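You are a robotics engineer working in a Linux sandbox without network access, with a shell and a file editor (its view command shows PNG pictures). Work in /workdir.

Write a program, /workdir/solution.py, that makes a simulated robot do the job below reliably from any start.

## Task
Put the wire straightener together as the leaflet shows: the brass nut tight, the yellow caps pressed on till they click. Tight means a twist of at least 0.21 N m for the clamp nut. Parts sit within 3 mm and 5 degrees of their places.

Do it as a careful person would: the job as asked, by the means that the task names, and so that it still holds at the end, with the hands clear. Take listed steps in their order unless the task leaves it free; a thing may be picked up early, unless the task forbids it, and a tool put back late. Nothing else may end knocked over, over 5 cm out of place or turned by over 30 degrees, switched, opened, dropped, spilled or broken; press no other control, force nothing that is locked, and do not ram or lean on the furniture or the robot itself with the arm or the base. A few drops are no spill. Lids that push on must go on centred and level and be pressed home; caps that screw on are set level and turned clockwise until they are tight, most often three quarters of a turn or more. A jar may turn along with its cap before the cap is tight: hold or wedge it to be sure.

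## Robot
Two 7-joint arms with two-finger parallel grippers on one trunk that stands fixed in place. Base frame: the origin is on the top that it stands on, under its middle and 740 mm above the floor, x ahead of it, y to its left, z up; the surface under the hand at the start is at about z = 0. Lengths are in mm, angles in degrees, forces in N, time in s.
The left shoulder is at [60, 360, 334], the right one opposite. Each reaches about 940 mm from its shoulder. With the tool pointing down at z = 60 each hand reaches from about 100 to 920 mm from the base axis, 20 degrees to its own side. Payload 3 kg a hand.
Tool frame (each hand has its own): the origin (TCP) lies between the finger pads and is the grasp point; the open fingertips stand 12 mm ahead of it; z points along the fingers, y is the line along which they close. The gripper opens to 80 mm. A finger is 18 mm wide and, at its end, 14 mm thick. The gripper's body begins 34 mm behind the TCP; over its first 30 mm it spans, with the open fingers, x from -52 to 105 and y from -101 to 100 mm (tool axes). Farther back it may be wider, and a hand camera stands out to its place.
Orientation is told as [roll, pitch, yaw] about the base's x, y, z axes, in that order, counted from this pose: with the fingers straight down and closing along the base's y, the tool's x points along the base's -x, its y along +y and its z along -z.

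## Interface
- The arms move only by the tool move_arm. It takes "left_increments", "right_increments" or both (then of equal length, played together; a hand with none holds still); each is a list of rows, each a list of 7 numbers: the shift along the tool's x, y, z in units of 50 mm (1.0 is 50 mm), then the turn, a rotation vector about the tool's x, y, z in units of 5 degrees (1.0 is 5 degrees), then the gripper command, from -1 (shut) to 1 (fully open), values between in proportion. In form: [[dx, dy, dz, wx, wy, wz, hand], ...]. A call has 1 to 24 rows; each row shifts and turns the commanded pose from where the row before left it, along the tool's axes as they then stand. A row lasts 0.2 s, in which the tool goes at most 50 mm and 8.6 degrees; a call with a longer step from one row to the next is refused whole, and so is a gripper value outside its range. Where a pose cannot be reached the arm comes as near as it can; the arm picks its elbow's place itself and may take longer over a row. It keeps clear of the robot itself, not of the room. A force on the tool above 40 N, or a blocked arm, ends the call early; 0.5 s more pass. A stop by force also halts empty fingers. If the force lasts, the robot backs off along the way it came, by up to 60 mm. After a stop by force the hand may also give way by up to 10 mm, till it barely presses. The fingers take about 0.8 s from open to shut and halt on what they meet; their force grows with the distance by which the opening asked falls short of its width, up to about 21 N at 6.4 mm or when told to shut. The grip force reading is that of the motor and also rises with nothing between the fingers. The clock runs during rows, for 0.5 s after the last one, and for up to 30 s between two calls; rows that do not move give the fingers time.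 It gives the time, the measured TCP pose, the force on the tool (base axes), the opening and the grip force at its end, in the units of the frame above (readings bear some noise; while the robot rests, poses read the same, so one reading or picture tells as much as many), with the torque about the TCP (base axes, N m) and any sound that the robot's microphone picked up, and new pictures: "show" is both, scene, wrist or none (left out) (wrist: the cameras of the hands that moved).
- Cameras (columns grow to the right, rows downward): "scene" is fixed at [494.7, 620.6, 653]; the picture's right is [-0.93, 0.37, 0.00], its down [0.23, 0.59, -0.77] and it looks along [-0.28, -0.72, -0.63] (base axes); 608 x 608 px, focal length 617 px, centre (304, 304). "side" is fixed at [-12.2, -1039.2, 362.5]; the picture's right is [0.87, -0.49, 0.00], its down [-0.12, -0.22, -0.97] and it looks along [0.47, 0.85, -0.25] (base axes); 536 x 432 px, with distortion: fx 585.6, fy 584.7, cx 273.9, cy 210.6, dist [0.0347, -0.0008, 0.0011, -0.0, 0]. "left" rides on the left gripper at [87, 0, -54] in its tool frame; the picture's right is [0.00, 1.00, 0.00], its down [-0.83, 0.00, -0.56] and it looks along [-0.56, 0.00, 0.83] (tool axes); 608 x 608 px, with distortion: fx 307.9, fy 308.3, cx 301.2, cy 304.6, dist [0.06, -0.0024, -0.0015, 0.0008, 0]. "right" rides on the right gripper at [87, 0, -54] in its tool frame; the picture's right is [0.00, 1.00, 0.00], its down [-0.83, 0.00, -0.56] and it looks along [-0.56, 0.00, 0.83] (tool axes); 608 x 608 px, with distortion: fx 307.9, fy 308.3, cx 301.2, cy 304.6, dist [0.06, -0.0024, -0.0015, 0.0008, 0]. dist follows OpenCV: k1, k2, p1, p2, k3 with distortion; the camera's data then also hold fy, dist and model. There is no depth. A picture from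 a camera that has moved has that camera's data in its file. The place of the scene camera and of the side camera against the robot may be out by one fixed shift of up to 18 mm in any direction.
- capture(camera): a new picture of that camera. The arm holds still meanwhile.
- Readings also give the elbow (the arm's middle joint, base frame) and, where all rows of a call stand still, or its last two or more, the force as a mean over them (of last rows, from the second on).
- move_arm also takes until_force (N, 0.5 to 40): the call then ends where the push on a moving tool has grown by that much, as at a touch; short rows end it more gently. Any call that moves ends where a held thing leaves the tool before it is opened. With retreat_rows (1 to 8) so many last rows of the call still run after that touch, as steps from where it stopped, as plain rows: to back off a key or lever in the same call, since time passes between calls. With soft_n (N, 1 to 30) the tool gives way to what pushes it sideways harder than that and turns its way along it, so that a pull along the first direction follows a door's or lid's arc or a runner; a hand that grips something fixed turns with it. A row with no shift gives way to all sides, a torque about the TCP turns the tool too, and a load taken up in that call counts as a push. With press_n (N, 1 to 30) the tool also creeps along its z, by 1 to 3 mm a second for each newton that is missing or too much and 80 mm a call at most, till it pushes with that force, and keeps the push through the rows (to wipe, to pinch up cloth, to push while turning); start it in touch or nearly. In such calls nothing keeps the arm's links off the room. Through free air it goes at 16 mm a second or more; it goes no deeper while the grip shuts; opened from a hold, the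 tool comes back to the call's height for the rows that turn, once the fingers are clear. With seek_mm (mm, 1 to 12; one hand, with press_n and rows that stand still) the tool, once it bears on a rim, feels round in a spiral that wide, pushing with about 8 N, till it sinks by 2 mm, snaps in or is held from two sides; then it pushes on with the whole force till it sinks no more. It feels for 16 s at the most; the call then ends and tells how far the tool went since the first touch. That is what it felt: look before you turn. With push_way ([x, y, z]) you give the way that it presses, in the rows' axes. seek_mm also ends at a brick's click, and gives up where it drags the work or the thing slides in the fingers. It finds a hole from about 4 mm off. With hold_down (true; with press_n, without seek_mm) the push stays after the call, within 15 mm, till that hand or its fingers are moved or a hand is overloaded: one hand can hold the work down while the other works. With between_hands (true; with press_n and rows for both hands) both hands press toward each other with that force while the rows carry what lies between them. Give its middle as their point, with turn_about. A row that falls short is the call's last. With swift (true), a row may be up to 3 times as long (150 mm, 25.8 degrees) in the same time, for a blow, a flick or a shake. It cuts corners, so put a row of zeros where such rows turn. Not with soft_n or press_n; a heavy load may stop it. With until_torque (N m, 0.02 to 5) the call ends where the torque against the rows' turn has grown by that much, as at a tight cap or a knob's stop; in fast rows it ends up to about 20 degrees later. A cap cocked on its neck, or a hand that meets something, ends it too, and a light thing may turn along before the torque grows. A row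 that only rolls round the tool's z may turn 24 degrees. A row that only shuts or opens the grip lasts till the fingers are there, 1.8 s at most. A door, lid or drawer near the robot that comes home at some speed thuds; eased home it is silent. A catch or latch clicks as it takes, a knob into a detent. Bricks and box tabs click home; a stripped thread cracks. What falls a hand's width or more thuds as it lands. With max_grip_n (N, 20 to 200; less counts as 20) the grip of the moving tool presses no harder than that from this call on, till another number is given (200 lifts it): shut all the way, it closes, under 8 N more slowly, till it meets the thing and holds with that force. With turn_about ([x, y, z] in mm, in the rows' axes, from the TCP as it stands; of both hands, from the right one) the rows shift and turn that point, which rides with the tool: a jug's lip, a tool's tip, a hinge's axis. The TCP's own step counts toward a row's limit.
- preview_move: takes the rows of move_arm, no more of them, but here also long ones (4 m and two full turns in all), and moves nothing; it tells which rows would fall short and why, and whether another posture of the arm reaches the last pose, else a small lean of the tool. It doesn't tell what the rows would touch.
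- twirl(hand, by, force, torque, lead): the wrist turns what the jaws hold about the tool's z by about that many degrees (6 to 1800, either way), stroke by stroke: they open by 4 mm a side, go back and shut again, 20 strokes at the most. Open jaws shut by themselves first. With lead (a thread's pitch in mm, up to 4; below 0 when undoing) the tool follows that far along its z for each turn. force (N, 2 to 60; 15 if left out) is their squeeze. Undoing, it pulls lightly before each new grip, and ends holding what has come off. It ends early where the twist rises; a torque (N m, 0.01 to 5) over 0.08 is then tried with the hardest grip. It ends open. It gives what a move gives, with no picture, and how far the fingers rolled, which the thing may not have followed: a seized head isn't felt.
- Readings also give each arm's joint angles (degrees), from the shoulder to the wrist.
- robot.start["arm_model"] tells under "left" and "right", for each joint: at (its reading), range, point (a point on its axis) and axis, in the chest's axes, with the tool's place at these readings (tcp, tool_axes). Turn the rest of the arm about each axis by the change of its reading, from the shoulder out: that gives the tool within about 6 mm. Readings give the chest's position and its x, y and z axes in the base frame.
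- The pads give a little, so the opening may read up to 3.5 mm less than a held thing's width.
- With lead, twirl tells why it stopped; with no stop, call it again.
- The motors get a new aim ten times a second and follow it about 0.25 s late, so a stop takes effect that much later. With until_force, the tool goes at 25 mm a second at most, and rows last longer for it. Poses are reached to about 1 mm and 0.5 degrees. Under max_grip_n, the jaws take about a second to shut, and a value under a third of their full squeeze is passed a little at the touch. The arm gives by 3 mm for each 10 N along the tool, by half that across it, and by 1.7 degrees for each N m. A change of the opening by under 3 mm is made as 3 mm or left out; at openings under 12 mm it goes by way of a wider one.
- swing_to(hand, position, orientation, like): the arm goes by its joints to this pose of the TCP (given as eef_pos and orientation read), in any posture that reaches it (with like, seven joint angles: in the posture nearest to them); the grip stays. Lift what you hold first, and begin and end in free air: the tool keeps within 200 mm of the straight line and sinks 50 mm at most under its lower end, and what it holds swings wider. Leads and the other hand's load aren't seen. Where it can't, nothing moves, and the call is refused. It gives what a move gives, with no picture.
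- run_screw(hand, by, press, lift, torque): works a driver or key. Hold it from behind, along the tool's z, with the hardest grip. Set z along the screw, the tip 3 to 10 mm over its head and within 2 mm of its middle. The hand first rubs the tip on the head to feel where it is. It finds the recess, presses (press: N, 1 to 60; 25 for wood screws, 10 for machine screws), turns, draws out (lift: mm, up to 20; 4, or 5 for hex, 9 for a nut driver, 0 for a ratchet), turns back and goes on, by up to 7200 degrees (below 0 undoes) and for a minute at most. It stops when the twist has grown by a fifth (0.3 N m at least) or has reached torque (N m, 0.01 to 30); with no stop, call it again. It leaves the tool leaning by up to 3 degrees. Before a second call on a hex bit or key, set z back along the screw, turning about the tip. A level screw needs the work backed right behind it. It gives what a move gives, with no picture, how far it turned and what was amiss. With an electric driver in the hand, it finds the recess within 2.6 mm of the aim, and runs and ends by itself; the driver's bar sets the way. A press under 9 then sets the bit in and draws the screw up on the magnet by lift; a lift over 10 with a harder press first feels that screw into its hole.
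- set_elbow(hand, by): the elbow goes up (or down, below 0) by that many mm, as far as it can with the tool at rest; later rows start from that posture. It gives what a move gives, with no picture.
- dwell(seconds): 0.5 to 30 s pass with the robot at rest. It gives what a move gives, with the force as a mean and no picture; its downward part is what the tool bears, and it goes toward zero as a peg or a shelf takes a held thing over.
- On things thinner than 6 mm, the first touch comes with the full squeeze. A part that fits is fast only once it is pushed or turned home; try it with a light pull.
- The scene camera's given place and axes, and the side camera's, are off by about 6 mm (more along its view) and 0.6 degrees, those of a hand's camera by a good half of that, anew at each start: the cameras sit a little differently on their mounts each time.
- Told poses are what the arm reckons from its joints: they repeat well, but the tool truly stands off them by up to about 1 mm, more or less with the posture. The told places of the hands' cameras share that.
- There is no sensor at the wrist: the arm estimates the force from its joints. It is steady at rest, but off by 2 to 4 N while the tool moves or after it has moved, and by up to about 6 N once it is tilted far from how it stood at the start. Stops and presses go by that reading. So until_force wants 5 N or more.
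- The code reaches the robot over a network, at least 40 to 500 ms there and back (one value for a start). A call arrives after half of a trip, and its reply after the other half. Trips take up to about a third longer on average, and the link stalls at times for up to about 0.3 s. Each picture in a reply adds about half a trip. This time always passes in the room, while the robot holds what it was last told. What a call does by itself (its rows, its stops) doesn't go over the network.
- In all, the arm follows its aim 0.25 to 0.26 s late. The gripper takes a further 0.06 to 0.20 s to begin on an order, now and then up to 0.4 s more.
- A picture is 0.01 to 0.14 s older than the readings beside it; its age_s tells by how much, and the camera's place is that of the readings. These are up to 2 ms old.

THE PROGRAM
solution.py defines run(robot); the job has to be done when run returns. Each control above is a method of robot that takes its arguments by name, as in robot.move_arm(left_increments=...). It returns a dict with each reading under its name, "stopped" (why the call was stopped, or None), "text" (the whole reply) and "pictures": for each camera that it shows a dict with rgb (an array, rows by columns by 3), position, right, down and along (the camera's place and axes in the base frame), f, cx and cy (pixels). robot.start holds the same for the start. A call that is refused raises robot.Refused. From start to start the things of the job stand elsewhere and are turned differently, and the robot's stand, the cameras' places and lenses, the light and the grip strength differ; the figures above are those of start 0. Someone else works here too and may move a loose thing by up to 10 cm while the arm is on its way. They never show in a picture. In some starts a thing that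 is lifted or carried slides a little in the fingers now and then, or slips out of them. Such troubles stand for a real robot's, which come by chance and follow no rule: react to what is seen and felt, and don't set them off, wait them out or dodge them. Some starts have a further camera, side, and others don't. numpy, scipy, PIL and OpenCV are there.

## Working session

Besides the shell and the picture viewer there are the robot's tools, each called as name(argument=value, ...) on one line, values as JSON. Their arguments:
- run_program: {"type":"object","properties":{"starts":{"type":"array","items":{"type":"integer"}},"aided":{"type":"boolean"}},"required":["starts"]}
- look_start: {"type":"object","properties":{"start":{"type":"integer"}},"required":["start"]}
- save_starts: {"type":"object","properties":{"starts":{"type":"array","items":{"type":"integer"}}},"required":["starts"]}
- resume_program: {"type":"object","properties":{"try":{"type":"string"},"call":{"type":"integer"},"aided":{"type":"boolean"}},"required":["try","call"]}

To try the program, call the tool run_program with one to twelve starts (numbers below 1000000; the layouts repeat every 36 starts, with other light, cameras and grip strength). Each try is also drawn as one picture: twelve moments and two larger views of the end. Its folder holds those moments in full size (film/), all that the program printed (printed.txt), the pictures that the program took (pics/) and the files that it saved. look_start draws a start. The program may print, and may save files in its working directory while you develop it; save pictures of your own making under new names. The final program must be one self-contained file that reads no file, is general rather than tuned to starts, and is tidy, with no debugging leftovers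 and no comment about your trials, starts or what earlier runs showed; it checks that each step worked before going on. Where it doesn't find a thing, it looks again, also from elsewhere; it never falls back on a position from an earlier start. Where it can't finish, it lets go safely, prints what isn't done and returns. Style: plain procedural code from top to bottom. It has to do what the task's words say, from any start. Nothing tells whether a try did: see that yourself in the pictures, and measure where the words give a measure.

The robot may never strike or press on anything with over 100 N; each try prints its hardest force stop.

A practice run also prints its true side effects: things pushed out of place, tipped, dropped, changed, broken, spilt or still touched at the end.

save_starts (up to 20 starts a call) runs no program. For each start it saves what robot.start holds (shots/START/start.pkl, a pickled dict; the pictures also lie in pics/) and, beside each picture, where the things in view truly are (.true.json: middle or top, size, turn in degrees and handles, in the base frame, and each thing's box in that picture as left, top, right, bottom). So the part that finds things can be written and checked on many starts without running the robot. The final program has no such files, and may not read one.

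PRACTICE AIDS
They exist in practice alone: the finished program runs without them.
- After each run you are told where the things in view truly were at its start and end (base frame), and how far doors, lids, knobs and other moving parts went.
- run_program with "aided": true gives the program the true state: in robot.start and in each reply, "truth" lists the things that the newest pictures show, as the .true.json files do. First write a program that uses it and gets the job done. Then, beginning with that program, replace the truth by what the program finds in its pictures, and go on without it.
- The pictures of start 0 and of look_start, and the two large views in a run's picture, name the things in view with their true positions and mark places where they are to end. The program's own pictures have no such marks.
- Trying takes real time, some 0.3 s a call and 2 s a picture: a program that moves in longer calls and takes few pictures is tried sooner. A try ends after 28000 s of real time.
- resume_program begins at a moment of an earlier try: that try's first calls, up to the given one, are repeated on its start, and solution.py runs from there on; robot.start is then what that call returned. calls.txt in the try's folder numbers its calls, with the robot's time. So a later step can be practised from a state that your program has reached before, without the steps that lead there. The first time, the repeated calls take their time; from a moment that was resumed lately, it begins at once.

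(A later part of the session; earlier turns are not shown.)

```bash
cd /workdir && ls && wc -l src/*.py && cat src/10_head.py src/20_arm.py
```

```text
__pycache__
dev
pics
runs
shots
solution.py
src
start0
   95 src/10_head.py
  339 src/20_arm.py
  214 src/30_see.py
  166 src/40_find.py
   86 src/50_survey.py
  152 src/60_plan.py
  248 src/70_handle.py
   86 src/90_run.py
 1386 total
"""Assembles the wire straightener in the leaflet's order.

Slide, clamp nut, three rollers on the plate, two on the slide, five caps, two wire guides.
Lengths are in mm and angles in degrees; a pose is a 4 x 4 matrix in the base frame.
"""
from types import SimpleNamespace

import cv2
import numpy as np
from scipy.ndimage import map_coordinates
from scipy.optimize import least_squares
from scipy.spatial.distance import cdist
from scipy.spatial.transform import Rotation

HANDS = ("left", "right")
OTHER = {"left": "right", "right": "left"}
SIDE = {"left": 1.0, "right": -1.0}

# The plate's frame lies on the table under its middle, y along it, x toward the slide's pins.
PLATE_TOP = 16.0
PLATE_STUDS = [(-31.5, y) for y in (-64.0, 0.0, 64.0)]
SLIDE_STUDS = [(4.5, y) for y in (-32.0, 32.0)]
PINS = [(37.5, y) for y in (-42.0, 0.0, 42.0)]
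SOCKETS = [(-13.5, y) for y in (-118.0, 118.0)]
BOLTS = [(x, y) for x in (-48.5, 48.5) for y in (-135.4, 135.4)]

# A part's frame lies in the middle of its underside.
HEIGHT = {"slide": 37.0, "nut": 36.0, "roller": 16.0, "cap": 15.0, "guide": 34.0}
COUNT = {"slide": 1, "nut": 1, "roller": 5, "cap": 5, "guide": 2}

# The leaflet's steps: each part's seat in the plate's frame as x, y, z and yaw.
STEPS = ([("slide", (21.5, 0.0, PLATE_TOP, 0.0)), ("nut", (37.5, 0.0, 28.0, 0.0))]
         + [("roller", (x, y, 28.0, 0.0)) for x, y in PLATE_STUDS + SLIDE_STUDS]
         + [("cap", (x, y, 44.0, 0.0)) for x, y in PLATE_STUDS + SLIDE_STUDS]
         + [("guide", (x, y, PLATE_TOP, 90.0)) for x, y in SOCKETS])

LEAFLET_HALF_WIDTH, LEAFLET_DEPTH, LEAFLET_HEIGHT, LEAFLET_RUN = 210.0, 193.0, 265.0, 135.0

S = SimpleNamespace()


# ---------------------------------------------------------------- poses

def frame(x=0.0, y=0.0, z=0.0, yaw=0.0, pitch=0.0, roll=0.0):
    pose = np.eye(4)
    pose[:3, :3] = Rotation.from_euler("xyz", [roll, pitch, yaw], degrees=True).as_matrix()
    pose[:3, 3] = x, y, z
    return pose


DOWN = frame(pitch=180)


def nudge(step):
    """The pose made of a shift and a rotation vector."""
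    pose = np.eye(4)
    pose[:3, :3] = Rotation.from_rotvec(step[3:], degrees=True).as_matrix()
    pose[:3, 3] = step[:3]
    return pose


def step_between(a, b):
    """Shift and rotation vector that lead from a to b, in the axes of a."""
    d = np.linalg.inv(a) @ b
    return np.r_[d[:3, 3], Rotation.from_matrix(d[:3, :3]).as_rotvec(degrees=True)]


def apply(pose, points):
    return points @ pose[:3, :3].T + pose[:3, 3]


def raised(pose, by):
    return frame(z=by) @ pose


def yaw_of(pose):
    return np.degrees(np.arctan2(-pose[0, 1], pose[1, 1]))


def wrap(angle, period=360.0):
    return (angle + period / 2) % period - period / 2


def apart(a, b):
    return np.linalg.norm(a[:2, 3] - b[:2, 3])


def ring(x, y, z, radius, n=32):
    a = np.linspace(0, 2 * np.pi, n, endpoint=False)
    return np.c_[x + radius * np.cos(a), y + radius * np.sin(a), np.full(n, z)]


def grid(*axes):
    return np.stack(np.meshgrid(*axes, indexing="ij"), -1).reshape(-1, len(axes)).astype(float)


# ---------------------------------------------------------------- kinematics

def forward(hand, q):
    """Tool poses, joint points and joint axes for rows of joint angles."""
    model = S.model[hand]
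    angle = np.radians(np.atleast_2d(q) - model["at"])
    turn = np.tile(np.eye(3), (len(angle), 1, 1))
    shift = np.tile(S.chest, (len(angle), 1))
    points, axes = [], []
    for j, (point, axis) in enumerate(zip(model["point"], model["axis"])):
        points.append(turn @ point + shift)
        axes.append(turn @ axis)
        k = np.cross(np.eye(3), axis / np.linalg.norm(axis))
        a = angle[:, j, None, None]
        turn = turn @ (np.eye(3) + np.sin(a) * k + (1 - np.cos(a)) * (k @ k))
        shift = points[-1] - turn @ point
    tool = np.tile(np.eye(4), (len(angle), 1, 1))
    tool[:, :3, :3] = turn @ model["tool_axes"].T
    tool[:, :3, 3] = turn @ model["tcp"] + shift
    return tool, np.stack(points, 1), np.stack(axes, 1)


def inverse(hand, q, goal, rounds=25, spare=4.0):
    """Moves each row of joint angles to the goal by least motion; tells which rows got there."""
    low, high = S.model[hand]["range"].T + [[spare], [-spare]]
    q = np.clip(np.atleast_2d(q), low, high)
    for _ in range(rounds + 1):
        tool, points, axes = forward(hand, q)
        turn = goal[..., :3, :3] @ tool[:, :3, :3].transpose(0, 2, 1)
        error = np.c_[(goal[..., :3, 3] - tool[:, :3, 3]) / 300, Rotation.from_matrix(turn).as_rotvec()]
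        there = np.abs(error).max(1) < 1e-3
        if there.all():
            break
        columns = np.concatenate([np.cross(axes, tool[:, None, :3, 3] - points) / 300, axes], 2)
        for _ in range(2):
            square = columns.transpose(0, 2, 1) @ columns + 2e-4 * np.eye(6)
            step = np.degrees(columns @ np.linalg.solve(square, error[..., None]))[..., 0]
            stuck = ((q <= low) & (step < 0)) | ((q >= high) & (step > 0))
            columns = columns * ~stuck[..., None]
        q = np.clip(q + step / np.maximum(1, np.abs(step).max(1, keepdims=True) / 20), low, high)
    return q, there


def awkwardness(hand, q):
    """Grows near the joints' ends and with a swung elbow or a flipped wrist."""
    low, high = S.model[hand]["range"].T
    cramped = np.maximum(0, 22 - np.minimum(q - low, high - q))
    swung = np.abs(np.sin(np.radians(q[:, 1])) * np.sin(np.radians(q[:, 2])))
    return (cramped ** 2).sum(1) / 10 + 40 * swung + 0.05 * np.abs(q[:, 2]) + 0.15 * np.abs(q[:, 4])


def postures(hand, goal):
    """Distinct joint angles that put the tool at the goal, the easiest first."""
    x, y = goal[:2, 3] - S.model[hand]["point"][0][:2]
    bearing = -SIDE[hand] * np.degrees(np.arctan2(y, x))
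    seeds = [[0, 10, 0, 130, 0, 55], [0, 50, 0, 70, 0, 60]]
    for s in (1, -1):
        seeds += [[0, 20, 10 * s, 157, 145 * s, -8], [-20 * s, 20, 35 * s, 158, 145 * s, -15],
                  [0, 20, 12 * s, 160, 100 * s, -5], [-35 * s, 35, 45 * s, 130, -25 * s, 50],
                  [-55 * s, 55, 65 * s, 150, -60 * s, 45]]
    q = np.c_[seeds, np.zeros(len(seeds))]
    q[:, 6] = wrap(bearing + SIDE[hand] * yaw_of(goal) - q[:, 4] + 45) - 45
    q[:, 0] += bearing
    q, there = inverse(hand, q, goal)
    q = q[there]
    kept = []
    for row in q[np.argsort(awkwardness(hand, q))]:
        if all(np.abs(row - k).max() > 12 for k in kept):
            kept.append(row)
    return kept


# ---------------------------------------------------------------- clearance

def hand_balls(opening):
    """The hand as balls (x, y, z, radius) in the tool frame."""
    half = opening / 2
    balls = [grid([-14, 0, 14], np.linspace(-95, 95, 18), [-44], [8]),
             grid([0], np.linspace(-80, 80, 7), [-64, -95], [24]),
             grid([-44], [-9, 9], [-58, -76], [10]),
             grid([0], [0], [-125, -165, -205, -250], [47]),
             [[0, -66, -138, 30], [65, 0, -79, 9], [48, 0, -87, 9]]]
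    for s in (1, -1):
        balls += [grid([-6, 0, 6], [s * (half + 3), s * (half + 11)], [9, 2, -6], [3]),
                  grid([-4, 4], [s * (half + 14)], [-17], [7]), grid([-4, 4], [s * (half + 19)], [-29], [7]),
                  [[92, 9 * s, -60, 8], [100, 9 * s, -72, 8], [83, 9 * s, -66, 8]]]
    return np.vstack(balls)


def link_balls(points, axes):
    """Balls round the shoulder and upper arm, and round the elbow, forearm and wrist."""
    def ball(centre, radius):
        return np.c_[centre, np.full(len(centre), radius)]

    shoulder, elbow, wrist = points[:, 1], points[:, 3], points[:, 4]
    upper = [ball(shoulder + k * axes[:, 1], 62) for k in (-70, 0, 70)]
    upper += [ball(shoulder + t * (points[:, 2] - shoulder), 66) for t in (0.25, 0.5, 0.75)]
    back = axes[:, 4] * np.sign(((elbow - wrist) * axes[:, 4]).sum(1, keepdims=True))
    lower = [ball(elbow + k * axes[:, 3], 62) for k in (-52, 52)]
    lower += [ball(wrist + k * back, 60) for k in (310, 250, 200)]
    lower += [ball(wrist + k * back + aside * axes[:, 5], radius)
              for k, aside, radius in ((140, 55, 48), (75, 78, 44), (0, 78, 52), (0, 8, 52))]
    return np.stack(upper, 1), np.stack(lower, 1)


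def block(pose, x, y, half_x, half_y, radius, top):
    """An upright solid on the table: a rectangle widened by a radius."""
    return np.r_[apply(pose, np.array([x, y, 0.0]))[:2], yaw_of(pose), half_x, half_y, radius, pose[2, 3] + top]


def part_blocks(part):
    pose = part.pose
    if part.kind == "slide":
        return [block(pose, 0, 0, 29, 56, 0, 12)] + [block(pose, -17, y, 0, 0, 5, 37) for y in (-32, 32)]
    if part.kind == "guide":
        return [block(pose, 0, 0, 8, 14, 0, 34)]
    return [block(pose, 0, 0, 0, 0, {"nut": 16, "roller": 20, "cap": 11}[part.kind], HEIGHT[part.kind])]


def obstacles(but=None):
    """Everything low that stands on the table."""
    blocks = [block(np.eye(4), 0, 0, 0, 0, 50, 60), block(np.eye(4), -25, 0, 90, 22, 3, 110)]
    if S.plate is not None:
        blocks += [block(S.plate, 0, 0, 62.5, 150, 0, PLATE_TOP)]
        blocks += [block(S.plate, x, y, 0, 0, r, top) for x, y in PLATE_STUDS for r, top in ((5, 53), (10, 28))]
        blocks += [block(S.plate, x, y, 0, 0, 4, 40) for x, y in PINS]
        blocks += [block(S.plate, x, y, 19.5, 13.5, 0, 28) for x, y in SOCKETS]
        blocks += [block(S.plate, x, y, 0, 0, 8, 22) for x, y in BOLTS]
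    for part in S.loose + S.fitted:
        if part is not but:
            blocks += part_blocks(part)
    return np.array(blocks)


def beside(points, solid):
    """How far points lie outside a block's ground plan."""
    x, y, yaw, half_x, half_y, radius, _ = solid
    local = np.abs((points[..., :2] - [x, y]) @ frame(yaw=yaw)[:2, :2]) - [half_x, half_y]
    return np.linalg.norm(np.maximum(local, 0), axis=-1) - radius


def gap_to_blocks(balls, blocks):
    gap = np.inf
    balls = balls[balls[:, 2] - balls[:, 3] < blocks[:, 6].max() + 30]
    for solid in blocks:
        near = balls[np.linalg.norm(balls[:, :2] - solid[:2], axis=1) - balls[:, 3] < solid[3:6].sum() + 30]
        if len(near):
            outside = np.hypot(np.maximum(beside(near, solid), 0), np.maximum(near[:, 2] - solid[6], 0))
            gap = min(gap, (outside - near[:, 3]).min())
    return gap


def gap_to_leaflet(balls):
    """Until the leaflet is found, all that is lower than its top counts as taken."""
    if S.leaflet is None:
        return (balls[:, 2] - balls[:, 3] - LEAFLET_HEIGHT)[balls[:, 0] + balls[:, 3] > 380].min(initial=np.inf)
    x, y, z = apply(np.linalg.inv(S.leaflet), balls[:, :3]).T
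    before = (z * LEAFLET_RUN - x * LEAFLET_HEIGHT) / np.hypot(LEAFLET_RUN, LEAFLET_HEIGHT)
    profile = np.max([before, z - LEAFLET_HEIGHT, x - LEAFLET_DEPTH], 0)
    outside = np.hypot(np.maximum(profile, 0), np.maximum(np.abs(y) - LEAFLET_HALF_WIDTH, 0))
    return (outside - balls[:, 3]).min()


def gap_to_trunk(balls):
    """To the zones that the robot keeps free round the feet of its arms and its mast."""
    feet = [block(np.eye(4), *S.model[h]["point"][0][:2], 0, 0, radius, top)
            for h in HANDS for radius, top in ((103, 190), (90, 330))]
    mast = np.hypot(balls[:, 0] + 0.11 * np.maximum(balls[:, 2] - 60, 0), balls[:, 1]) - 28 - balls[:, 3]
    return min(gap_to_blocks(balls, np.array(feet)), mast.min())


def place_balls(tools, balls):
    """The balls as they stand at each of the tool's poses."""
    centres = balls[:, :3] @ tools[:, :3, :3].transpose(0, 2, 1) + tools[:, None, :3, 3]
    return np.dstack([centres, np.tile(balls[:, 3], (len(tools), 1))])


def gap_between(a, b):
    """The least distance between two sets of balls, posture by posture."""
    return (np.linalg.norm(a[:, :, None, :3] - b[:, None, :, :3], axis=3) - a[:, :, None, 3] - b[:, None, :, 3]).min()


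def gap_to_things(balls, blocks):
    return min(gap_to_blocks(balls, blocks), gap_to_leaflet(balls) - 5, (balls[:, 2] - balls[:, 3]).min())


def arm_gaps(hand, q, balls, blocks, other):
    """How far an arm at rows of joint angles keeps from the things, and from the zones round the robot's own parts."""
    tools, points, axes = forward(hand, q)
    upper, lower = link_balls(points, axes)
    bulk = place_balls(tools, balls[balls[:, 3] > 7.5])
    low = np.hstack([lower, place_balls(tools, balls)]).reshape(-1, 4)
    mine, theirs = np.hstack([upper, lower, bulk]).reshape(-1, 4), whole_arm(OTHER[hand], other)
    between = (cdist(mine[:, :3], theirs[:, :3]) - mine[:, 3:] - theirs[:, 3]).min()
    robot = min(gap_to_trunk(low), between - 20, gap_between(bulk, upper) - 17, gap_between(lower[:, 5:], upper) - 10)
    return np.array([gap_to_things(low, blocks), robot])


def whole_arm(hand, q):
    tools, points, axes = forward(hand, q)
    balls = hand_balls(80)
    return np.hstack([*link_balls(points, axes), place_balls(tools, balls[balls[:, 3] > 8])])[0]


# ---------------------------------------------------------------- moving

PARKED = np.array([10.0, -45, 0, 115, 0, 110, -20])
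ROW_UNITS = np.array([50, 50, 50, 5, 5, 5])


def joints(hand):
    return np.array(S.reading[hand + "_joint angles"], float)


def tool_pose(hand):
    roll, pitch, yaw = S.reading[hand + "_orientation"]
    return frame(*S.reading[hand + "_eef_pos"], yaw, pitch, roll) @ DOWN


def width(hand):
    return S.reading[hand + "_gripper_width"]


def note_reply(reply):
    """Keeps a reply's readings and any click; returns why the call was stopped, if it was."""
    S.reading = reply
    S.clicked |= any(line.startswith("heard") and ("snap" in line or "click" in line)
                     for line in reply["text"].splitlines())
    if reply['stopped'] or 'heard' in reply['text']: print('      !', (reply['stopped'] or '')[:110], [l for l in reply['text'].splitlines() if l.startswith('heard')]) #D
    return reply["stopped"]


def rows_for(hand, goal, stride):
    step = step_between(tool_pose(hand), goal)
    n = int(max(1, np.ceil(np.linalg.norm(step[:3]) / stride), np.ceil(np.linalg.norm(step[3:]) / 6)))
    turns = [Rotation.from_rotvec(step[3:] * i / n, degrees=True) for i in range(n)]
    return [np.r_[t.inv().apply(step[:3]), step[3:]] / n / ROW_UNITS for t in turns]


def play(hand, rows, **options):
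    """Runs rows of shifts and turns with the present grip; returns why they stopped early, if so."""
    rows = [[float(v) for v in row] + [float(S.opening[hand] / 40 - 1)] for row in rows]
    for i in range(0, len(rows), 24):
        if note_reply(S.robot.move_arm(**{hand + "_increments": rows[i:i + 24]}, **options)):
            break
    return S.reading["stopped"]


def move(hand, goal, stride=20.0, **options):
    """Goes straight to a pose. A plain move that ends short, as one does after a push, is taken up again."""
    stopped = play(hand, rows_for(hand, goal, stride), **options)
    if not stopped and not options and np.linalg.norm(step_between(tool_pose(hand), goal)[:3]) > 2:
        stopped = play(hand, rows_for(hand, goal, stride))
    return stopped


def set_jaws(hand, opening):
    if opening != S.opening[hand]:
        S.opening[hand] = opening
        play(hand, np.zeros((2, 6)))


def press(hand, force, rows=8, **options):
    return play(hand, np.zeros((rows, 6)), press_n=force, **options)


def subdivided(path, stride):
    """The postures after the first along a path, no farther apart than the stride."""
    legs = [np.linspace(a, b, int(np.abs(b - a).max() / stride) + 2)[1:] for a, b in zip(path, path[1:])]
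    return np.vstack(legs)


def stopover(hand, q, spread):
    """A posture near q, higher and shifted at random."""
    shift = frame(*S.random.normal(0, 110 * spread, 2), 25 + 200 * spread * S.random.random())
    goal = shift @ forward(hand, q)[0][0]
    return inverse(hand, q + S.random.normal(0, 14 * spread, 7), goal, rounds=4, spare=10)[0][0]


def shunned(hand, q):
    """Whether one of these postures is near one that the arm could not get to."""
    return any(h == hand and (np.abs(np.atleast_2d(q) - failed).max(1) < 10).any() for h, failed in S.shunned)


def find_route(hand, start, end, balls, tries=250):
    """Clear waypoints between two postures: direct if possible, else by stopovers."""
    blocks, other = obstacles(), joints(OTHER[hand])
    wanted = np.minimum([8, 0], arm_gaps(hand, np.array([start, end]), balls, blocks, other) - 0.5)
    for attempt in range(tries):
        shares = [[], [0.5], [0.0, 1.0]][attempt] if attempt < 3 else np.sort(S.random.random(attempt % 2 + 1))
        stops = [stopover(hand, start + share * (end - start), min(1, attempt / 40)) for share in shares]
        corners = [start, *stops, end]
        route = subdivided(corners, 30)
        if not shunned(hand, route[:-1]) and all((arm_gaps(hand, path, balls, blocks, other) >= wanted).all()
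                                                 for path in (route, subdivided(corners, 1.5))):
            return route
    return None


def swing(hand, q):
    """Goes to a posture nearby: by the joints or, where that is refused, by the tool's poses on the same way."""
    tools = forward(hand, subdivided([joints(hand), q], 1.5))[0]
    angles = Rotation.from_matrix((tools[-1] @ DOWN)[:3, :3]).as_euler("xyz", degrees=True)
    try:
        note_reply(S.robot.swing_to(hand=hand, position=tools[-1, :3, 3].tolist(), orientation=angles.tolist(),
                                    like=q.tolist()))
    except S.robot.Refused:
        play(hand, [step_between(a, b) / ROW_UNITS for a, b in zip([tool_pose(hand), *tools], tools)])
    return not S.reading["stopped"] and np.abs(step_between(tool_pose(hand), tools[-1])).max() < 4


def travel(hand, q):
    """Takes the arm, with what it holds, to a posture by a clear route."""
    balls = np.vstack([hand_balls(width(hand))] + [load_of(part) for part in S.held if part.hand == hand])
    for _ in range(3):
        if np.abs(joints(hand) - q).max() < 1:
            return True
        route = find_route(hand, joints(hand), q, balls)
        failed = q if route is None else next((waypoint for waypoint in route if not swing(hand, waypoint)), None)
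        if failed is None or not all(map(holding, S.held)):
            return failed is None
        print('    way barred', route is None, failed.round()) #D
        S.shunned.append((hand, failed))
        if shunned(hand, q):
            break
    return False


def park(hand):
    return np.abs(joints(hand) - PARKED).max() < 8 or travel(hand, PARKED)


def go_to(hand, goal):
    """Takes the empty hand to a pose in free air, with the other arm out of the way."""
    park(OTHER[hand])
    balls, blocks, other = hand_balls(width(hand)), obstacles(), joints(OTHER[hand])
    return any((arm_gaps(hand, q, balls, blocks, other) >= [10, 0]).all() and travel(hand, q)
               for q in postures(hand, goal)[:3] if awkwardness(hand, q[None])[0] < 90)
```

```bash
cd /workdir && cat src/30_see.py src/40_find.py src/50_survey.py
```

```text
# ---------------------------------------------------------------- pictures

TABLE_COLOUR = np.array([130.0, 120.0, 100.0])
GREEN, RED, BLUE, YELLOW, BRASS = (-1, 1, 0), (1, -1, 0), (-1, 0, 1), (1, 0, -1), (0, 1, -1)
BRIGHT, DARK = (1, 0, 0), (-0.34, -0.33, -0.33)


def told_mount(hand):
    picture = S.reading["pictures"][hand]
    camera = np.eye(4)
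    camera[:3, :3] = Rotation.from_matrix(np.array([picture[k] for k in ("right", "down", "along")]).T).as_matrix()
    camera[:3, 3] = picture["position"]
    return np.linalg.inv(tool_pose(hand)) @ camera


def camera_of(view):
    return view.tool @ S.mount[view.hand]


def depth(view, points):
    camera = camera_of(view)
    return (points - camera[:3, 3]) @ camera[:3, 2]


def project(view, points):
    camera = camera_of(view)
    seen = (points - camera[:3, 3]) @ camera[:3, :3]
    x, y = (seen[..., i] / np.maximum(seen[..., 2], 1) for i in (0, 1))
    k1, k2, p1, p2, k3 = view.dist
    r = np.minimum(x * x + y * y, 6)
    bent = np.stack([x * k + 2 * p1 * x * y + p2 * (r + 2 * x * x), y * k + p1 * (r + 2 * y * y) + 2 * p2 * x * y], -1)
    return bent * view.focal + view.centre


def on_level(view, pixels, z):
    """Where the rays through the pixels meet the given height."""
    flat = cv2.undistortPoints((np.reshape(pixels, (-1, 1, 2)) - view.centre) / view.focal, np.eye(3), view.dist)
    camera = camera_of(view)
    rays = np.c_[flat[:, 0], np.ones(len(flat))] @ camera[:3, :3].T
    return camera[:3, 3] + rays * (z - camera[2, 3]) / np.minimum(rays[:, 2:], -1e-3)


def cover(view, mask, points, margin=0):
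    """Sets the pixels that the convex body of these points takes up."""
    ahead = depth(view, points) > 15
    if ahead.any():
        hull = cv2.convexHull(project(view, points[ahead]).round().astype(np.int32))
        cv2.fillConvexPoly(mask, hull, 1)
        if margin:
            cv2.polylines(mask, [hull], True, 1, 2 * margin)
    return mask


def read_at(image, pixels, outside):
    """The image's values at the nearest pixels."""
    column, row = np.moveaxis(np.rint(pixels).astype(int), -1, 0)
    inside = (column >= 3) & (row >= 3) & (column < image.shape[1] - 3) & (row < image.shape[0] - 3)
    return np.where(inside, image[row * inside, column * inside], outside)


def robot_mask(view):
    """The pixels that the fingers, the arms and the mast take up."""
    mask = np.zeros(view.rgb.shape[:2], np.uint8)
    half = width(view.hand) / 2
    bodies = [grid([-30, 24], np.linspace(-100, 100, 9), [-36])]
    for s in (1, -1):
        bodies += [grid([-9, 9], [s * half, s * (half + 14)], [-9, 12]),
                   np.vstack([grid([-9, 9], [s * (half + 4), s * (half + 15)], [-6]),
                              grid([-11, 11], [s * (half + 6), s * (half + 28)], [-36])])]
    for body in bodies:
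        cover(view, mask, apply(view.tool, body), 4)
    cover(view, mask, np.vstack([ring(0, 0, 0, 50), ring(0, 0, 60, 50)]), 2)
    cover(view, mask, grid([-120, 72], [-27, 27], [60, 112]), 2)
    for hand in HANDS:
        x, y = S.model[hand]["point"][0][:2]
        cover(view, mask, np.vstack([ring(x, y, 0, 74), ring(x - 100, y, 0, 96), ring(x, y, 200, 62)]))
        for *centre, radius in whole_arm(hand, joints(hand)):
            if radius > 40 and depth(view, centre) > 1.7 * radius:
                cover(view, mask, centre + radius * np.vstack([np.roll(ring(0, 0, 0, 1, 8), i, 1) for i in range(3)]))
    return mask


def look(hand):
    """A picture from the hand's camera, with colours scaled so that the table always looks alike."""
    picture = S.robot.capture(camera=hand)["pictures"][hand]
    view = SimpleNamespace(hand=hand, tool=tool_pose(hand), rgb=np.array(picture["rgb"], np.float32),
                           focal=np.array([picture["f"], picture.get("fy", picture["f"])]),
                           centre=np.array([picture["cx"], picture["cy"]]) - 0.5,
                           dist=np.array(picture.get("dist", np.zeros(5)), float))
    view.hidden, view.screens = robot_mask(view), []
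    spots = project(view, grid(np.arange(100, 480, 10), np.arange(-420, 420, 10), [0]))
    column, row = np.rint(spots[read_at(view.hidden, spots, 1) == 0]).astype(int).T
    table = np.median(view.rgb[row, column] if len(row) > 100 else view.rgb[view.hidden == 0], 0)
    tint = S.tint.setdefault(hand, TABLE_COLOUR / table)
    view.rgb = cv2.GaussianBlur(view.rgb * np.float32(tint * TABLE_COLOUR[1] / (tint * table)[1]), (0, 0), 0.7)
    return view


# ---------------------------------------------------------------- fitting shapes to edges

def slab(half_x, half_y, top, chamfer):
    """A block with chamfered edges."""
    x, y = half_x - chamfer, half_y - chamfer
    return np.vstack([grid([-half_x, half_x], [-y, y], [chamfer, top - chamfer]), grid([-x, x], [-y, y], [top]),
                      grid([-x, x], [-half_y, half_y], [chamfer, top - chamfer])])


def lathed(*rings, at=(0, 0)):
    return np.vstack([ring(*at, z, radius, 48) for z, radius in rings])


# Convex outlines, each with the colour that is stronger inside it than outside and the least step at its edge.
SHAPES = {
    "plate": [(slab(62.5, 150, PLATE_TOP, 3), GREEN, 3)]
             + [(lathed((51.2, 5), (53, 3.5), at=at), BRIGHT, 8) for at in PLATE_STUDS]
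             + [(lathed((26.3, 10), (28, 8.5), at=at), BRIGHT, 8) for at in PLATE_STUDS]
             + [(lathed((30.8, 4), at=at), BRIGHT, 8) for at in PINS[::2]]
             + [(grid([x - 19.5, x + 19.5], [y - 13.5, y + 13.5], [28]), BRIGHT, 8) for x, y in SOCKETS]
             + [(lathed((16.8, 8.3), at=at), BRIGHT, 8) for at in BOLTS],
    "slide": [(slab(29, 56, 12, 0.5), RED, 8)]
             + [(lathed((12, 4.3), at=(16, y)), (-1, 0, 0), 8) for y in (-42, 0, 42)]
             + [(lathed((35.2, 5), (37, 3.5), at=(-17, y)), (0, 1, 0), 8) for y in (-32, 32)],
    "roller": [(lathed((14.95, 15.87)), BLUE, 5), (lathed((15.2, 8.6)), YELLOW, 5), (lathed((14.9, 5.1)), DARK, 8)],
    "cap": [(lathed((1.3, 10.93), (13.5, 10.93), (15, 9.4)), YELLOW, 8)],
    "nut": [(lathed((20, 15.65), (35, 15.65), (36, 14.6)), BRASS, 5), (lathed((0, 11.25), (19, 11.25)), BRASS, 5),
            (lathed((34.8, 4.25)), DARK, 8)],
    "guide": [(grid([-7.7, 7.7], [-13.7, 13.7], [0.6, 34]), DARK, 6)],
    "leaflet": [(np.array([[x, y, z] for x, z in ((0, 2), (LEAFLET_RUN, LEAFLET_HEIGHT))
                           for y in (-LEAFLET_HALF_WIDTH, LEAFLET_HALF_WIDTH)]), BRIGHT, 8)],
}


def outline(view, pose, corners):
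    """Points a few pixels apart round the outline of a convex body, and the outward directions there."""
    pixels = project(view, apply(pose, corners))
    a = cv2.convexHull(pixels.astype(np.float32), returnPoints=False)[:, 0]
    b = np.roll(a, -1)
    along = pixels[b] - pixels[a]
    length = np.linalg.norm(along, axis=1)
    ends = np.r_[0, np.cumsum(length)]
    spacing = max(2.5, ends[-1] / 400)
    at = np.arange(spacing / 2, ends[-1], spacing)
    k = np.searchsorted(ends, at) - 1
    t = (at - ends[k]) / length[k]
    clear = (length[k] < 12) | (np.minimum(t, 1 - t) * length[k] > 2.5)
    k, t = k[clear], t[clear, None]
    return corners[a[k]] * (1 - t) + corners[b[k]] * t, np.c_[along[k, 1], -along[k, 0]] / length[k, None]


def screened(view, points):
    """Which of the points lie in or behind the blocks that are taken as screens in this picture."""
    toward = camera_of(view)[:3, 3] - points
    rays = points + np.arange(2, 90, 3)[:, None, None] * toward / np.linalg.norm(toward, axis=1, keepdims=True)
    behind = np.zeros(len(points), bool)
    for solid in view.screens:
        behind |= ((beside(rays, solid) <= 0) & (rays[..., 2] < solid[6])).any(0)
    return behind


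def find_edges(view, shape, pose, reach):
    """The outlines' points in sight, their outward directions, and the edge found for each (NaN if none)."""
    offsets = np.arange(-reach - 1, reach + 1.01, 0.5)
    result = [(np.zeros((0, 3)), np.zeros((0, 2)), np.zeros((0, 2)))]
    shape = [entry for entry in shape if depth(view, apply(pose, entry[0])).min() > 15]
    filled = {colour: np.zeros_like(view.hidden) for _, colour, _ in shape}
    for corners, colour, _ in shape:
        cover(view, filled[colour], apply(pose, corners))
    for corners, colour, least in shape:
        points, normals = outline(view, pose, corners)
        pixels = project(view, apply(pose, points))
        sight = (read_at(view.hidden, pixels, 1) == 0) & (read_at(filled[colour], pixels + 2 * normals, 0) == 0)
        sight &= ~screened(view, apply(pose, points))
        points, normals, pixels = points[sight], normals[sight], pixels[sight]
        lines = pixels[:, None] + offsets[:, None] * normals[:, None]
        lines = np.stack([lines + k * normals[:, None, ::-1] * [1, -1] for k in (-1, 0, 1)])
        profile = sum(weight * map_coordinates(view.rgb[..., c], [lines[..., 1], lines[..., 0]], order=1).mean(0)
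                      for c, weight in enumerate(colour) if weight)
        drop = profile[:, :-2] - profile[:, 2:]
        peak = np.argmax(drop[:, 1:-1], 1) + 1
        before, best, after = (drop[np.arange(len(peak)), peak + i] for i in (-1, 0, 1))
        offset = offsets[peak + 1] + 0.25 * (before - after) / np.minimum(before - 2 * best + after, -1e-6)
        edges = pixels + normals * offset[:, None]
        real = (best > least) & (best >= before) & (best >= after) & (read_at(view.hidden, edges, 1) == 0)
        result.append((points, normals, np.where(real[:, None], edges, np.nan)))
    return [np.concatenate(column) for column in zip(*result)]


def fit(view, shape, pose, doubt, reaches, axes=np.eye(4)):
    """Moves a shape onto the picture's edges; also tells what share of its outline is then matched.

    doubt tells how far the pose may be off along and about each of the axes, which are given in its own frame.
    """
    def moved(step):
        return pose @ axes @ nudge(step * doubt) @ np.linalg.inv(axes)

    def misses(step):
        return ((project(view, apply(moved(step), points[real])) - edges[real]) * normals[real]).sum(1)

    step = np.zeros(6)
    for reach in reaches:
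        points, normals, edges = find_edges(view, shape, moved(step), reach)
        real = ~np.isnan(edges[:, 0])
        if real.sum() < 8:
            return pose, 0.0
        miss = misses(step)
        slope = np.array([misses(step + 1e-3 * unit) - miss for unit in np.eye(6)]).T / 1e-3
        change = np.zeros(6)
        for _ in range(6):
            weight = 1 / (1 + ((miss + slope @ change) / (reach / 5)) ** 2)
            change = -np.linalg.solve((slope.T * weight) @ slope + np.eye(6), slope.T @ (weight * miss) + step)
        step += change
    return moved(step), (np.abs(misses(step)) < 1).sum() / len(real)


# ---------------------------------------------------------------- finding things

def coloured(view, kind):
    """The pixels that have the colour of that kind of thing."""
    r, g, b = np.moveaxis(view.rgb, -1, 0)
    if kind == "plate":
        return (g > 1.1 * r) & (g > 1.06 * b)
    if kind == "slide":
        return (g < 0.55 * r) & (r > 45)
    if kind == "roller":
        return (b > 1.2 * g) & (b > 1.2 * r) & (b > 40)
    if kind == "guide":
        return (np.maximum(r, b) < 52) | ((r < 92) & (b > 0.9 * r) & (b < 1.15 * r) & (g < 1.1 * r))
    return (b < 0.58 * g) & (g > 0.55 * r) & (r > 50)


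def patches(mask, least):
    """The convex hulls of a mask's patches, as pixels."""
    contours = cv2.findContours(mask.astype(np.uint8), cv2.RETR_EXTERNAL, cv2.CHAIN_APPROX_SIMPLE)[0]
    return [cv2.convexHull(c)[:, 0] for c in contours if cv2.contourArea(c) >= least]


def overlap(view, hull, corners):
    """The common part of a patch and a convex body's outline, as a share of both together."""
    a, b = hull.astype(np.float32), cv2.convexHull(project(view, corners).astype(np.float32))
    common = cv2.intersectConvexConvex(a, b)[0]
    return common / (cv2.contourArea(a) + cv2.contourArea(b) - common)


def rectangle(view, hull, z):
    """The middle, the heading of the short side and the sides of a patch that lies at height z."""
    (x, y), (a, b), yaw = cv2.minAreaRect(on_level(view, hull, z)[:, :2].astype(np.float32))
    return x, y, yaw + 90 * (a > b), min(a, b), max(a, b)


def find_leaflet(views):
    """Tries the leaflet's outline all over the table for the place where it is bright inside and dark outside."""
    def border(inset):
        slant = np.hypot(LEAFLET_RUN, LEAFLET_HEIGHT)
        across, up = LEAFLET_HALF_WIDTH - inset, slant - inset
        face = np.vstack([grid([inset, up], np.linspace(-180, 180, 7)), grid(np.linspace(30, 270, 6), [-across, across])])
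        return np.c_[face[:, 0] * LEAFLET_RUN / slant, face[:, 1], face[:, 0] * LEAFLET_HEIGHT / slant]

    places = grid(np.arange(340, 700, 9), np.arange(-400, 400, 9), [0])
    brightness = [np.where(view.hidden, np.nan, view.rgb[..., 0]) for view in views]
    best, leaflet = 300, None
    for yaw in range(-27, 28, 3):
        score = 0
        for view, image in zip(views, brightness):
            inner, outer = (read_at(image, project(view, places[:, None] + apply(frame(yaw=yaw), border(inset))), np.nan)
                            for inset in (10, -10))
            score += np.nansum(np.clip(np.minimum(inner - outer, inner - TABLE_COLOUR[0]), -30, 30), 1)
        if score.max() > best:
            best, leaflet = score.max(), frame(*places[score.argmax()], yaw)
    if leaflet is None:
        return None
    fits = [fit(view, SHAPES["leaflet"], leaflet, [6, 6, 0, 0, 0, 2], [8, 5, 4]) for view in views]
    return max(fits, key=lambda f: f[1])[0]


def leaflet_mask(view):
    corners = np.vstack([grid([-3, LEAFLET_DEPTH], [-1, 1], [0]), grid([LEAFLET_RUN], [-1, 1], [LEAFLET_HEIGHT])])
    corners[:, 1] *= LEAFLET_HALF_WIDTH
    corners = apply(S.leaflet, corners)
    edges = np.vstack([np.linspace(a, b, 12) for a in corners for b in corners])
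    return cover(view, np.zeros_like(view.hidden), edges, 2)


def find_plate(views):
    best, plate = 0.3, None
    for view in views:
        for hull in patches(coloured(view, "plate") & ~(view.hidden | leaflet_mask(view)).astype(bool), 1500):
            x, y, yaw, short, long = rectangle(view, hull, PLATE_TOP)
            if abs(short - 130) < 20 and abs(long - 303) < 20:
                for turn in (0, 180):
                    pose, share = fit(view, SHAPES["plate"], frame(x, y, 0, yaw + turn), [5, 5, 3, 0, 0, 2], [6, 4, 2])
                    if share > best:
                        best, plate = share, pose
    return plate


def body(kind):
    """The corners of what shows as one patch of the kind's colour."""
    return np.vstack([outline[0] for outline in SHAPES[kind][:2 if kind == "nut" else 1]])


def ground(x, y):
    """The height of the table, or of the plate where that is."""
    local = apply(np.linalg.inv(S.plate), np.array([x, y, 0.0]))
    return PLATE_TOP if abs(local[0]) < 62.5 and abs(local[1]) < 150 else 0.0


def identify(view, hull, kind):
    """How well a standing part of this kind explains a patch, and its pose."""
    corners = body(kind)
    middle = (corners[:, 2].min() + corners[:, 2].max()) / 2
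    moments = cv2.moments(hull)
    centre = np.array([moments["m10"], moments["m01"]]) / moments["m00"]
    z = ground(*on_level(view, centre, middle + PLATE_TOP)[0, :2])
    x, y, _ = on_level(view, centre, z + middle)[0]
    yaws = {"slide": rectangle(view, hull, z + middle)[2] + np.array([0, 180]), "guide": range(0, 180, 30)}
    best = 0, None
    for yaw in yaws.get(kind, [yaw_of(S.plate)]):
        pose = frame(x, y, z, yaw)
        if overlap(view, hull, apply(pose, corners)) > 0.42:
            pose, share = fit(view, SHAPES[kind], pose, [3, 3, 0, 0, 0, 10 * (kind in yaws)], [5, 3, 2])
            score = share * overlap(view, hull, apply(pose, corners))
            if score > best[0]:
                best = score, pose
    return best


def out_of_sight(view):
    """The pixels in which no loose part can show."""
    taken = view.hidden | leaflet_mask(view)
    taken[[0, -1]] = taken[:, [0, -1]] = 1
    for part in S.fitted:
        cover(view, taken, apply(part.pose, body(part.kind)), 4)
    for x, y in SOCKETS:
        cover(view, taken, apply(S.plate, grid([x - 19, x + 19], [y - 13, y + 13], [PLATE_TOP, 28])), 1)
    return taken


def sightings(view, taken):
    """The loose parts that a picture shows whole."""
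    rim = cv2.dilate(taken, np.ones((3, 3), np.uint8))
    found = []
    for kinds in (["slide"], ["cap", "nut"], ["roller"], ["guide"]):
        for hull in patches(coloured(view, kinds[0]) & (taken == 0), 25):
            x, y, _ = on_level(view, hull.mean(0), 10)[0]
            if -50 < x < 720 and abs(y) < 850 and not rim[hull[:, 1], hull[:, 0]].any():
                score, pose, kind = max(((*identify(view, hull, k), k) for k in kinds), key=lambda f: f[0])
                if score > 0.45 and all(apart(pose, other.pose) > 20 for other in found):
                    found.append(SimpleNamespace(kind=kind, pose=pose, score=score))
    return found


def missing(kind):
    """How many parts of the kind are neither fitted nor in a hand nor known to lie about."""
    return COUNT[kind] - sum(part.kind == kind for part in S.loose + S.fitted + S.held)


def forget(part):
    S.loose = [p for p in S.loose if p is not part]


def take_stock(view):
    """Brings the list of loose parts up to date with a picture."""
    taken = out_of_sight(view)
    seen = sightings(view, taken)
    for part in list(S.loose):
        twin = next((s for s in seen if apart(s.pose, part.pose) < 18), None)
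        if twin:
            seen = [s for s in seen if s is not twin]
            if twin.score > (0.45 if twin.kind == part.kind else part.score):
                vars(part).update(vars(twin))
            continue
        place = cover(view, np.zeros_like(taken), apply(part.pose, body(part.kind))) > 0
        if place.any() and not taken[place].any() and coloured(view, part.kind)[place].mean() < 0.1:
            forget(part)
    for part in seen:
        S.loose.append(part)
        if missing(part.kind) < 0:
            forget(min((p for p in S.loose if p.kind == part.kind), key=lambda p: p.score))


# ---------------------------------------------------------------- surveying

# Poses of the left tool as x, y, z, yaw and pitch; the right one's are mirrored.
OVERVIEWS = [(340, 200, 520, -15, 10), (330, 60, 480, 0, 5), (330, 380, 480, -10, 5)]
SWEEP = [(430, 130, 350, 0, 34), (430, 450, 350, 0, 34)]
WIDER_SWEEP = [(500, 380, 350, 0, 10), (330, 40, 330, 0, 40), (520, 80, 400, 0, 25), (380, 560, 330, 40, 25),
               (400, 250, 250, -90, 25), (400, 250, 250, 90, 25)]


def look_from(hand, x, y, z, yaw, pitch):
    side = SIDE[hand]
    return look(hand) if go_to(hand, frame(x, side * y, z, side * yaw, pitch) @ DOWN) else None


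def calibration(views):
    """The camera's true seat on the hand, and the plate's pose, that agree best with all these pictures."""
    hand = views[0].hand
    marks = grid([-50, 50], [-120, 0, 120], [PLATE_TOP, 45])
    seen = []
    for view in views:
        pose, share = fit(view, SHAPES["plate"], S.plate, [6, 6, 6, 1, 1, 1], [14, 9, 5, 3, 2])
        if share > 0.4:
            seen.append((view, project(view, apply(pose, marks))))
    mount = S.mount[hand]

    def misses(step):
        S.mount[hand] = mount @ nudge(step[:6])
        points = apply(S.plate @ nudge(step[6:]), marks)
        height = S.plate[2, 3] + step[8]
        return np.r_[np.ravel([project(view, points) - pixels for view, pixels in seen]) / 2,
                     step[:6] / [3, 3, 3, 0.4, 0.4, 0.4], step[6:] / [9, 9, 9, 0.2, 0.2, 2], height]

    step = least_squares(misses, np.zeros(12)).x
    print('   mount', hand, step[:6].round(1), 'rms', round(2 * misses(step)[:-13].std(), 2)) #D
    S.mount[hand], S.plate = mount @ nudge(step[:6]), S.plate @ nudge(step[6:])
    return len(seen) >= 3


def calibrate(hand):
    """Looks at the plate with the hand turned and tilted in several ways."""
    views = []
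    side = SIDE[hand]
    for yaw, tilt in ((-80, 25), (-80, 0), (0, 0), (0, -25), (80, 0), (80, 25)):
        for height, aside in ((160, 0), (220, 0), (220, -70), (300, -70)):
            middle = frame(*S.plate[:3, 3]) @ frame(0, side * aside, PLATE_TOP, roll=side * tilt)
            if go_to(hand, middle @ frame(z=height, yaw=side * yaw) @ DOWN):
                views.append(look(hand))
                break
    return len(views) >= 3 and calibration(views)


def sweep(hand, poses, done=lambda: False):
    for pose in poses:
        if done():
            break
        view = look_from(hand, *pose)
        if view:
            take_stock(view)


def survey():
    """Finds the leaflet, the plate and the parts; returns what is amiss, if anything."""
    for hand in HANDS:
        move(hand, raised(tool_pose(hand), max(0, 400 - tool_pose(hand)[2, 3])), 40)
    views = []
    for pose in OVERVIEWS:
        views += filter(None, [look_from(hand, *pose) for hand in HANDS])
        S.leaflet = find_leaflet(views)
        S.plate = None if S.leaflet is None else find_plate(views)
        if S.plate is not None:
            break
    else:
        return "the leaflet and the plate were not both found"
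    for hand in HANDS[::-1]:
        if not calibrate(hand):
            return "the plate could not be measured"
        for view in views:
            if view.hand == hand:
                take_stock(view)
        sweep(hand, SWEEP)
    S.leaflet = next(pose for pose in (find_leaflet(views), S.leaflet) if pose is not None)
    for hand in HANDS:
        sweep(hand, WIDER_SWEEP, lambda: not any(map(missing, COUNT)))
    return None
```

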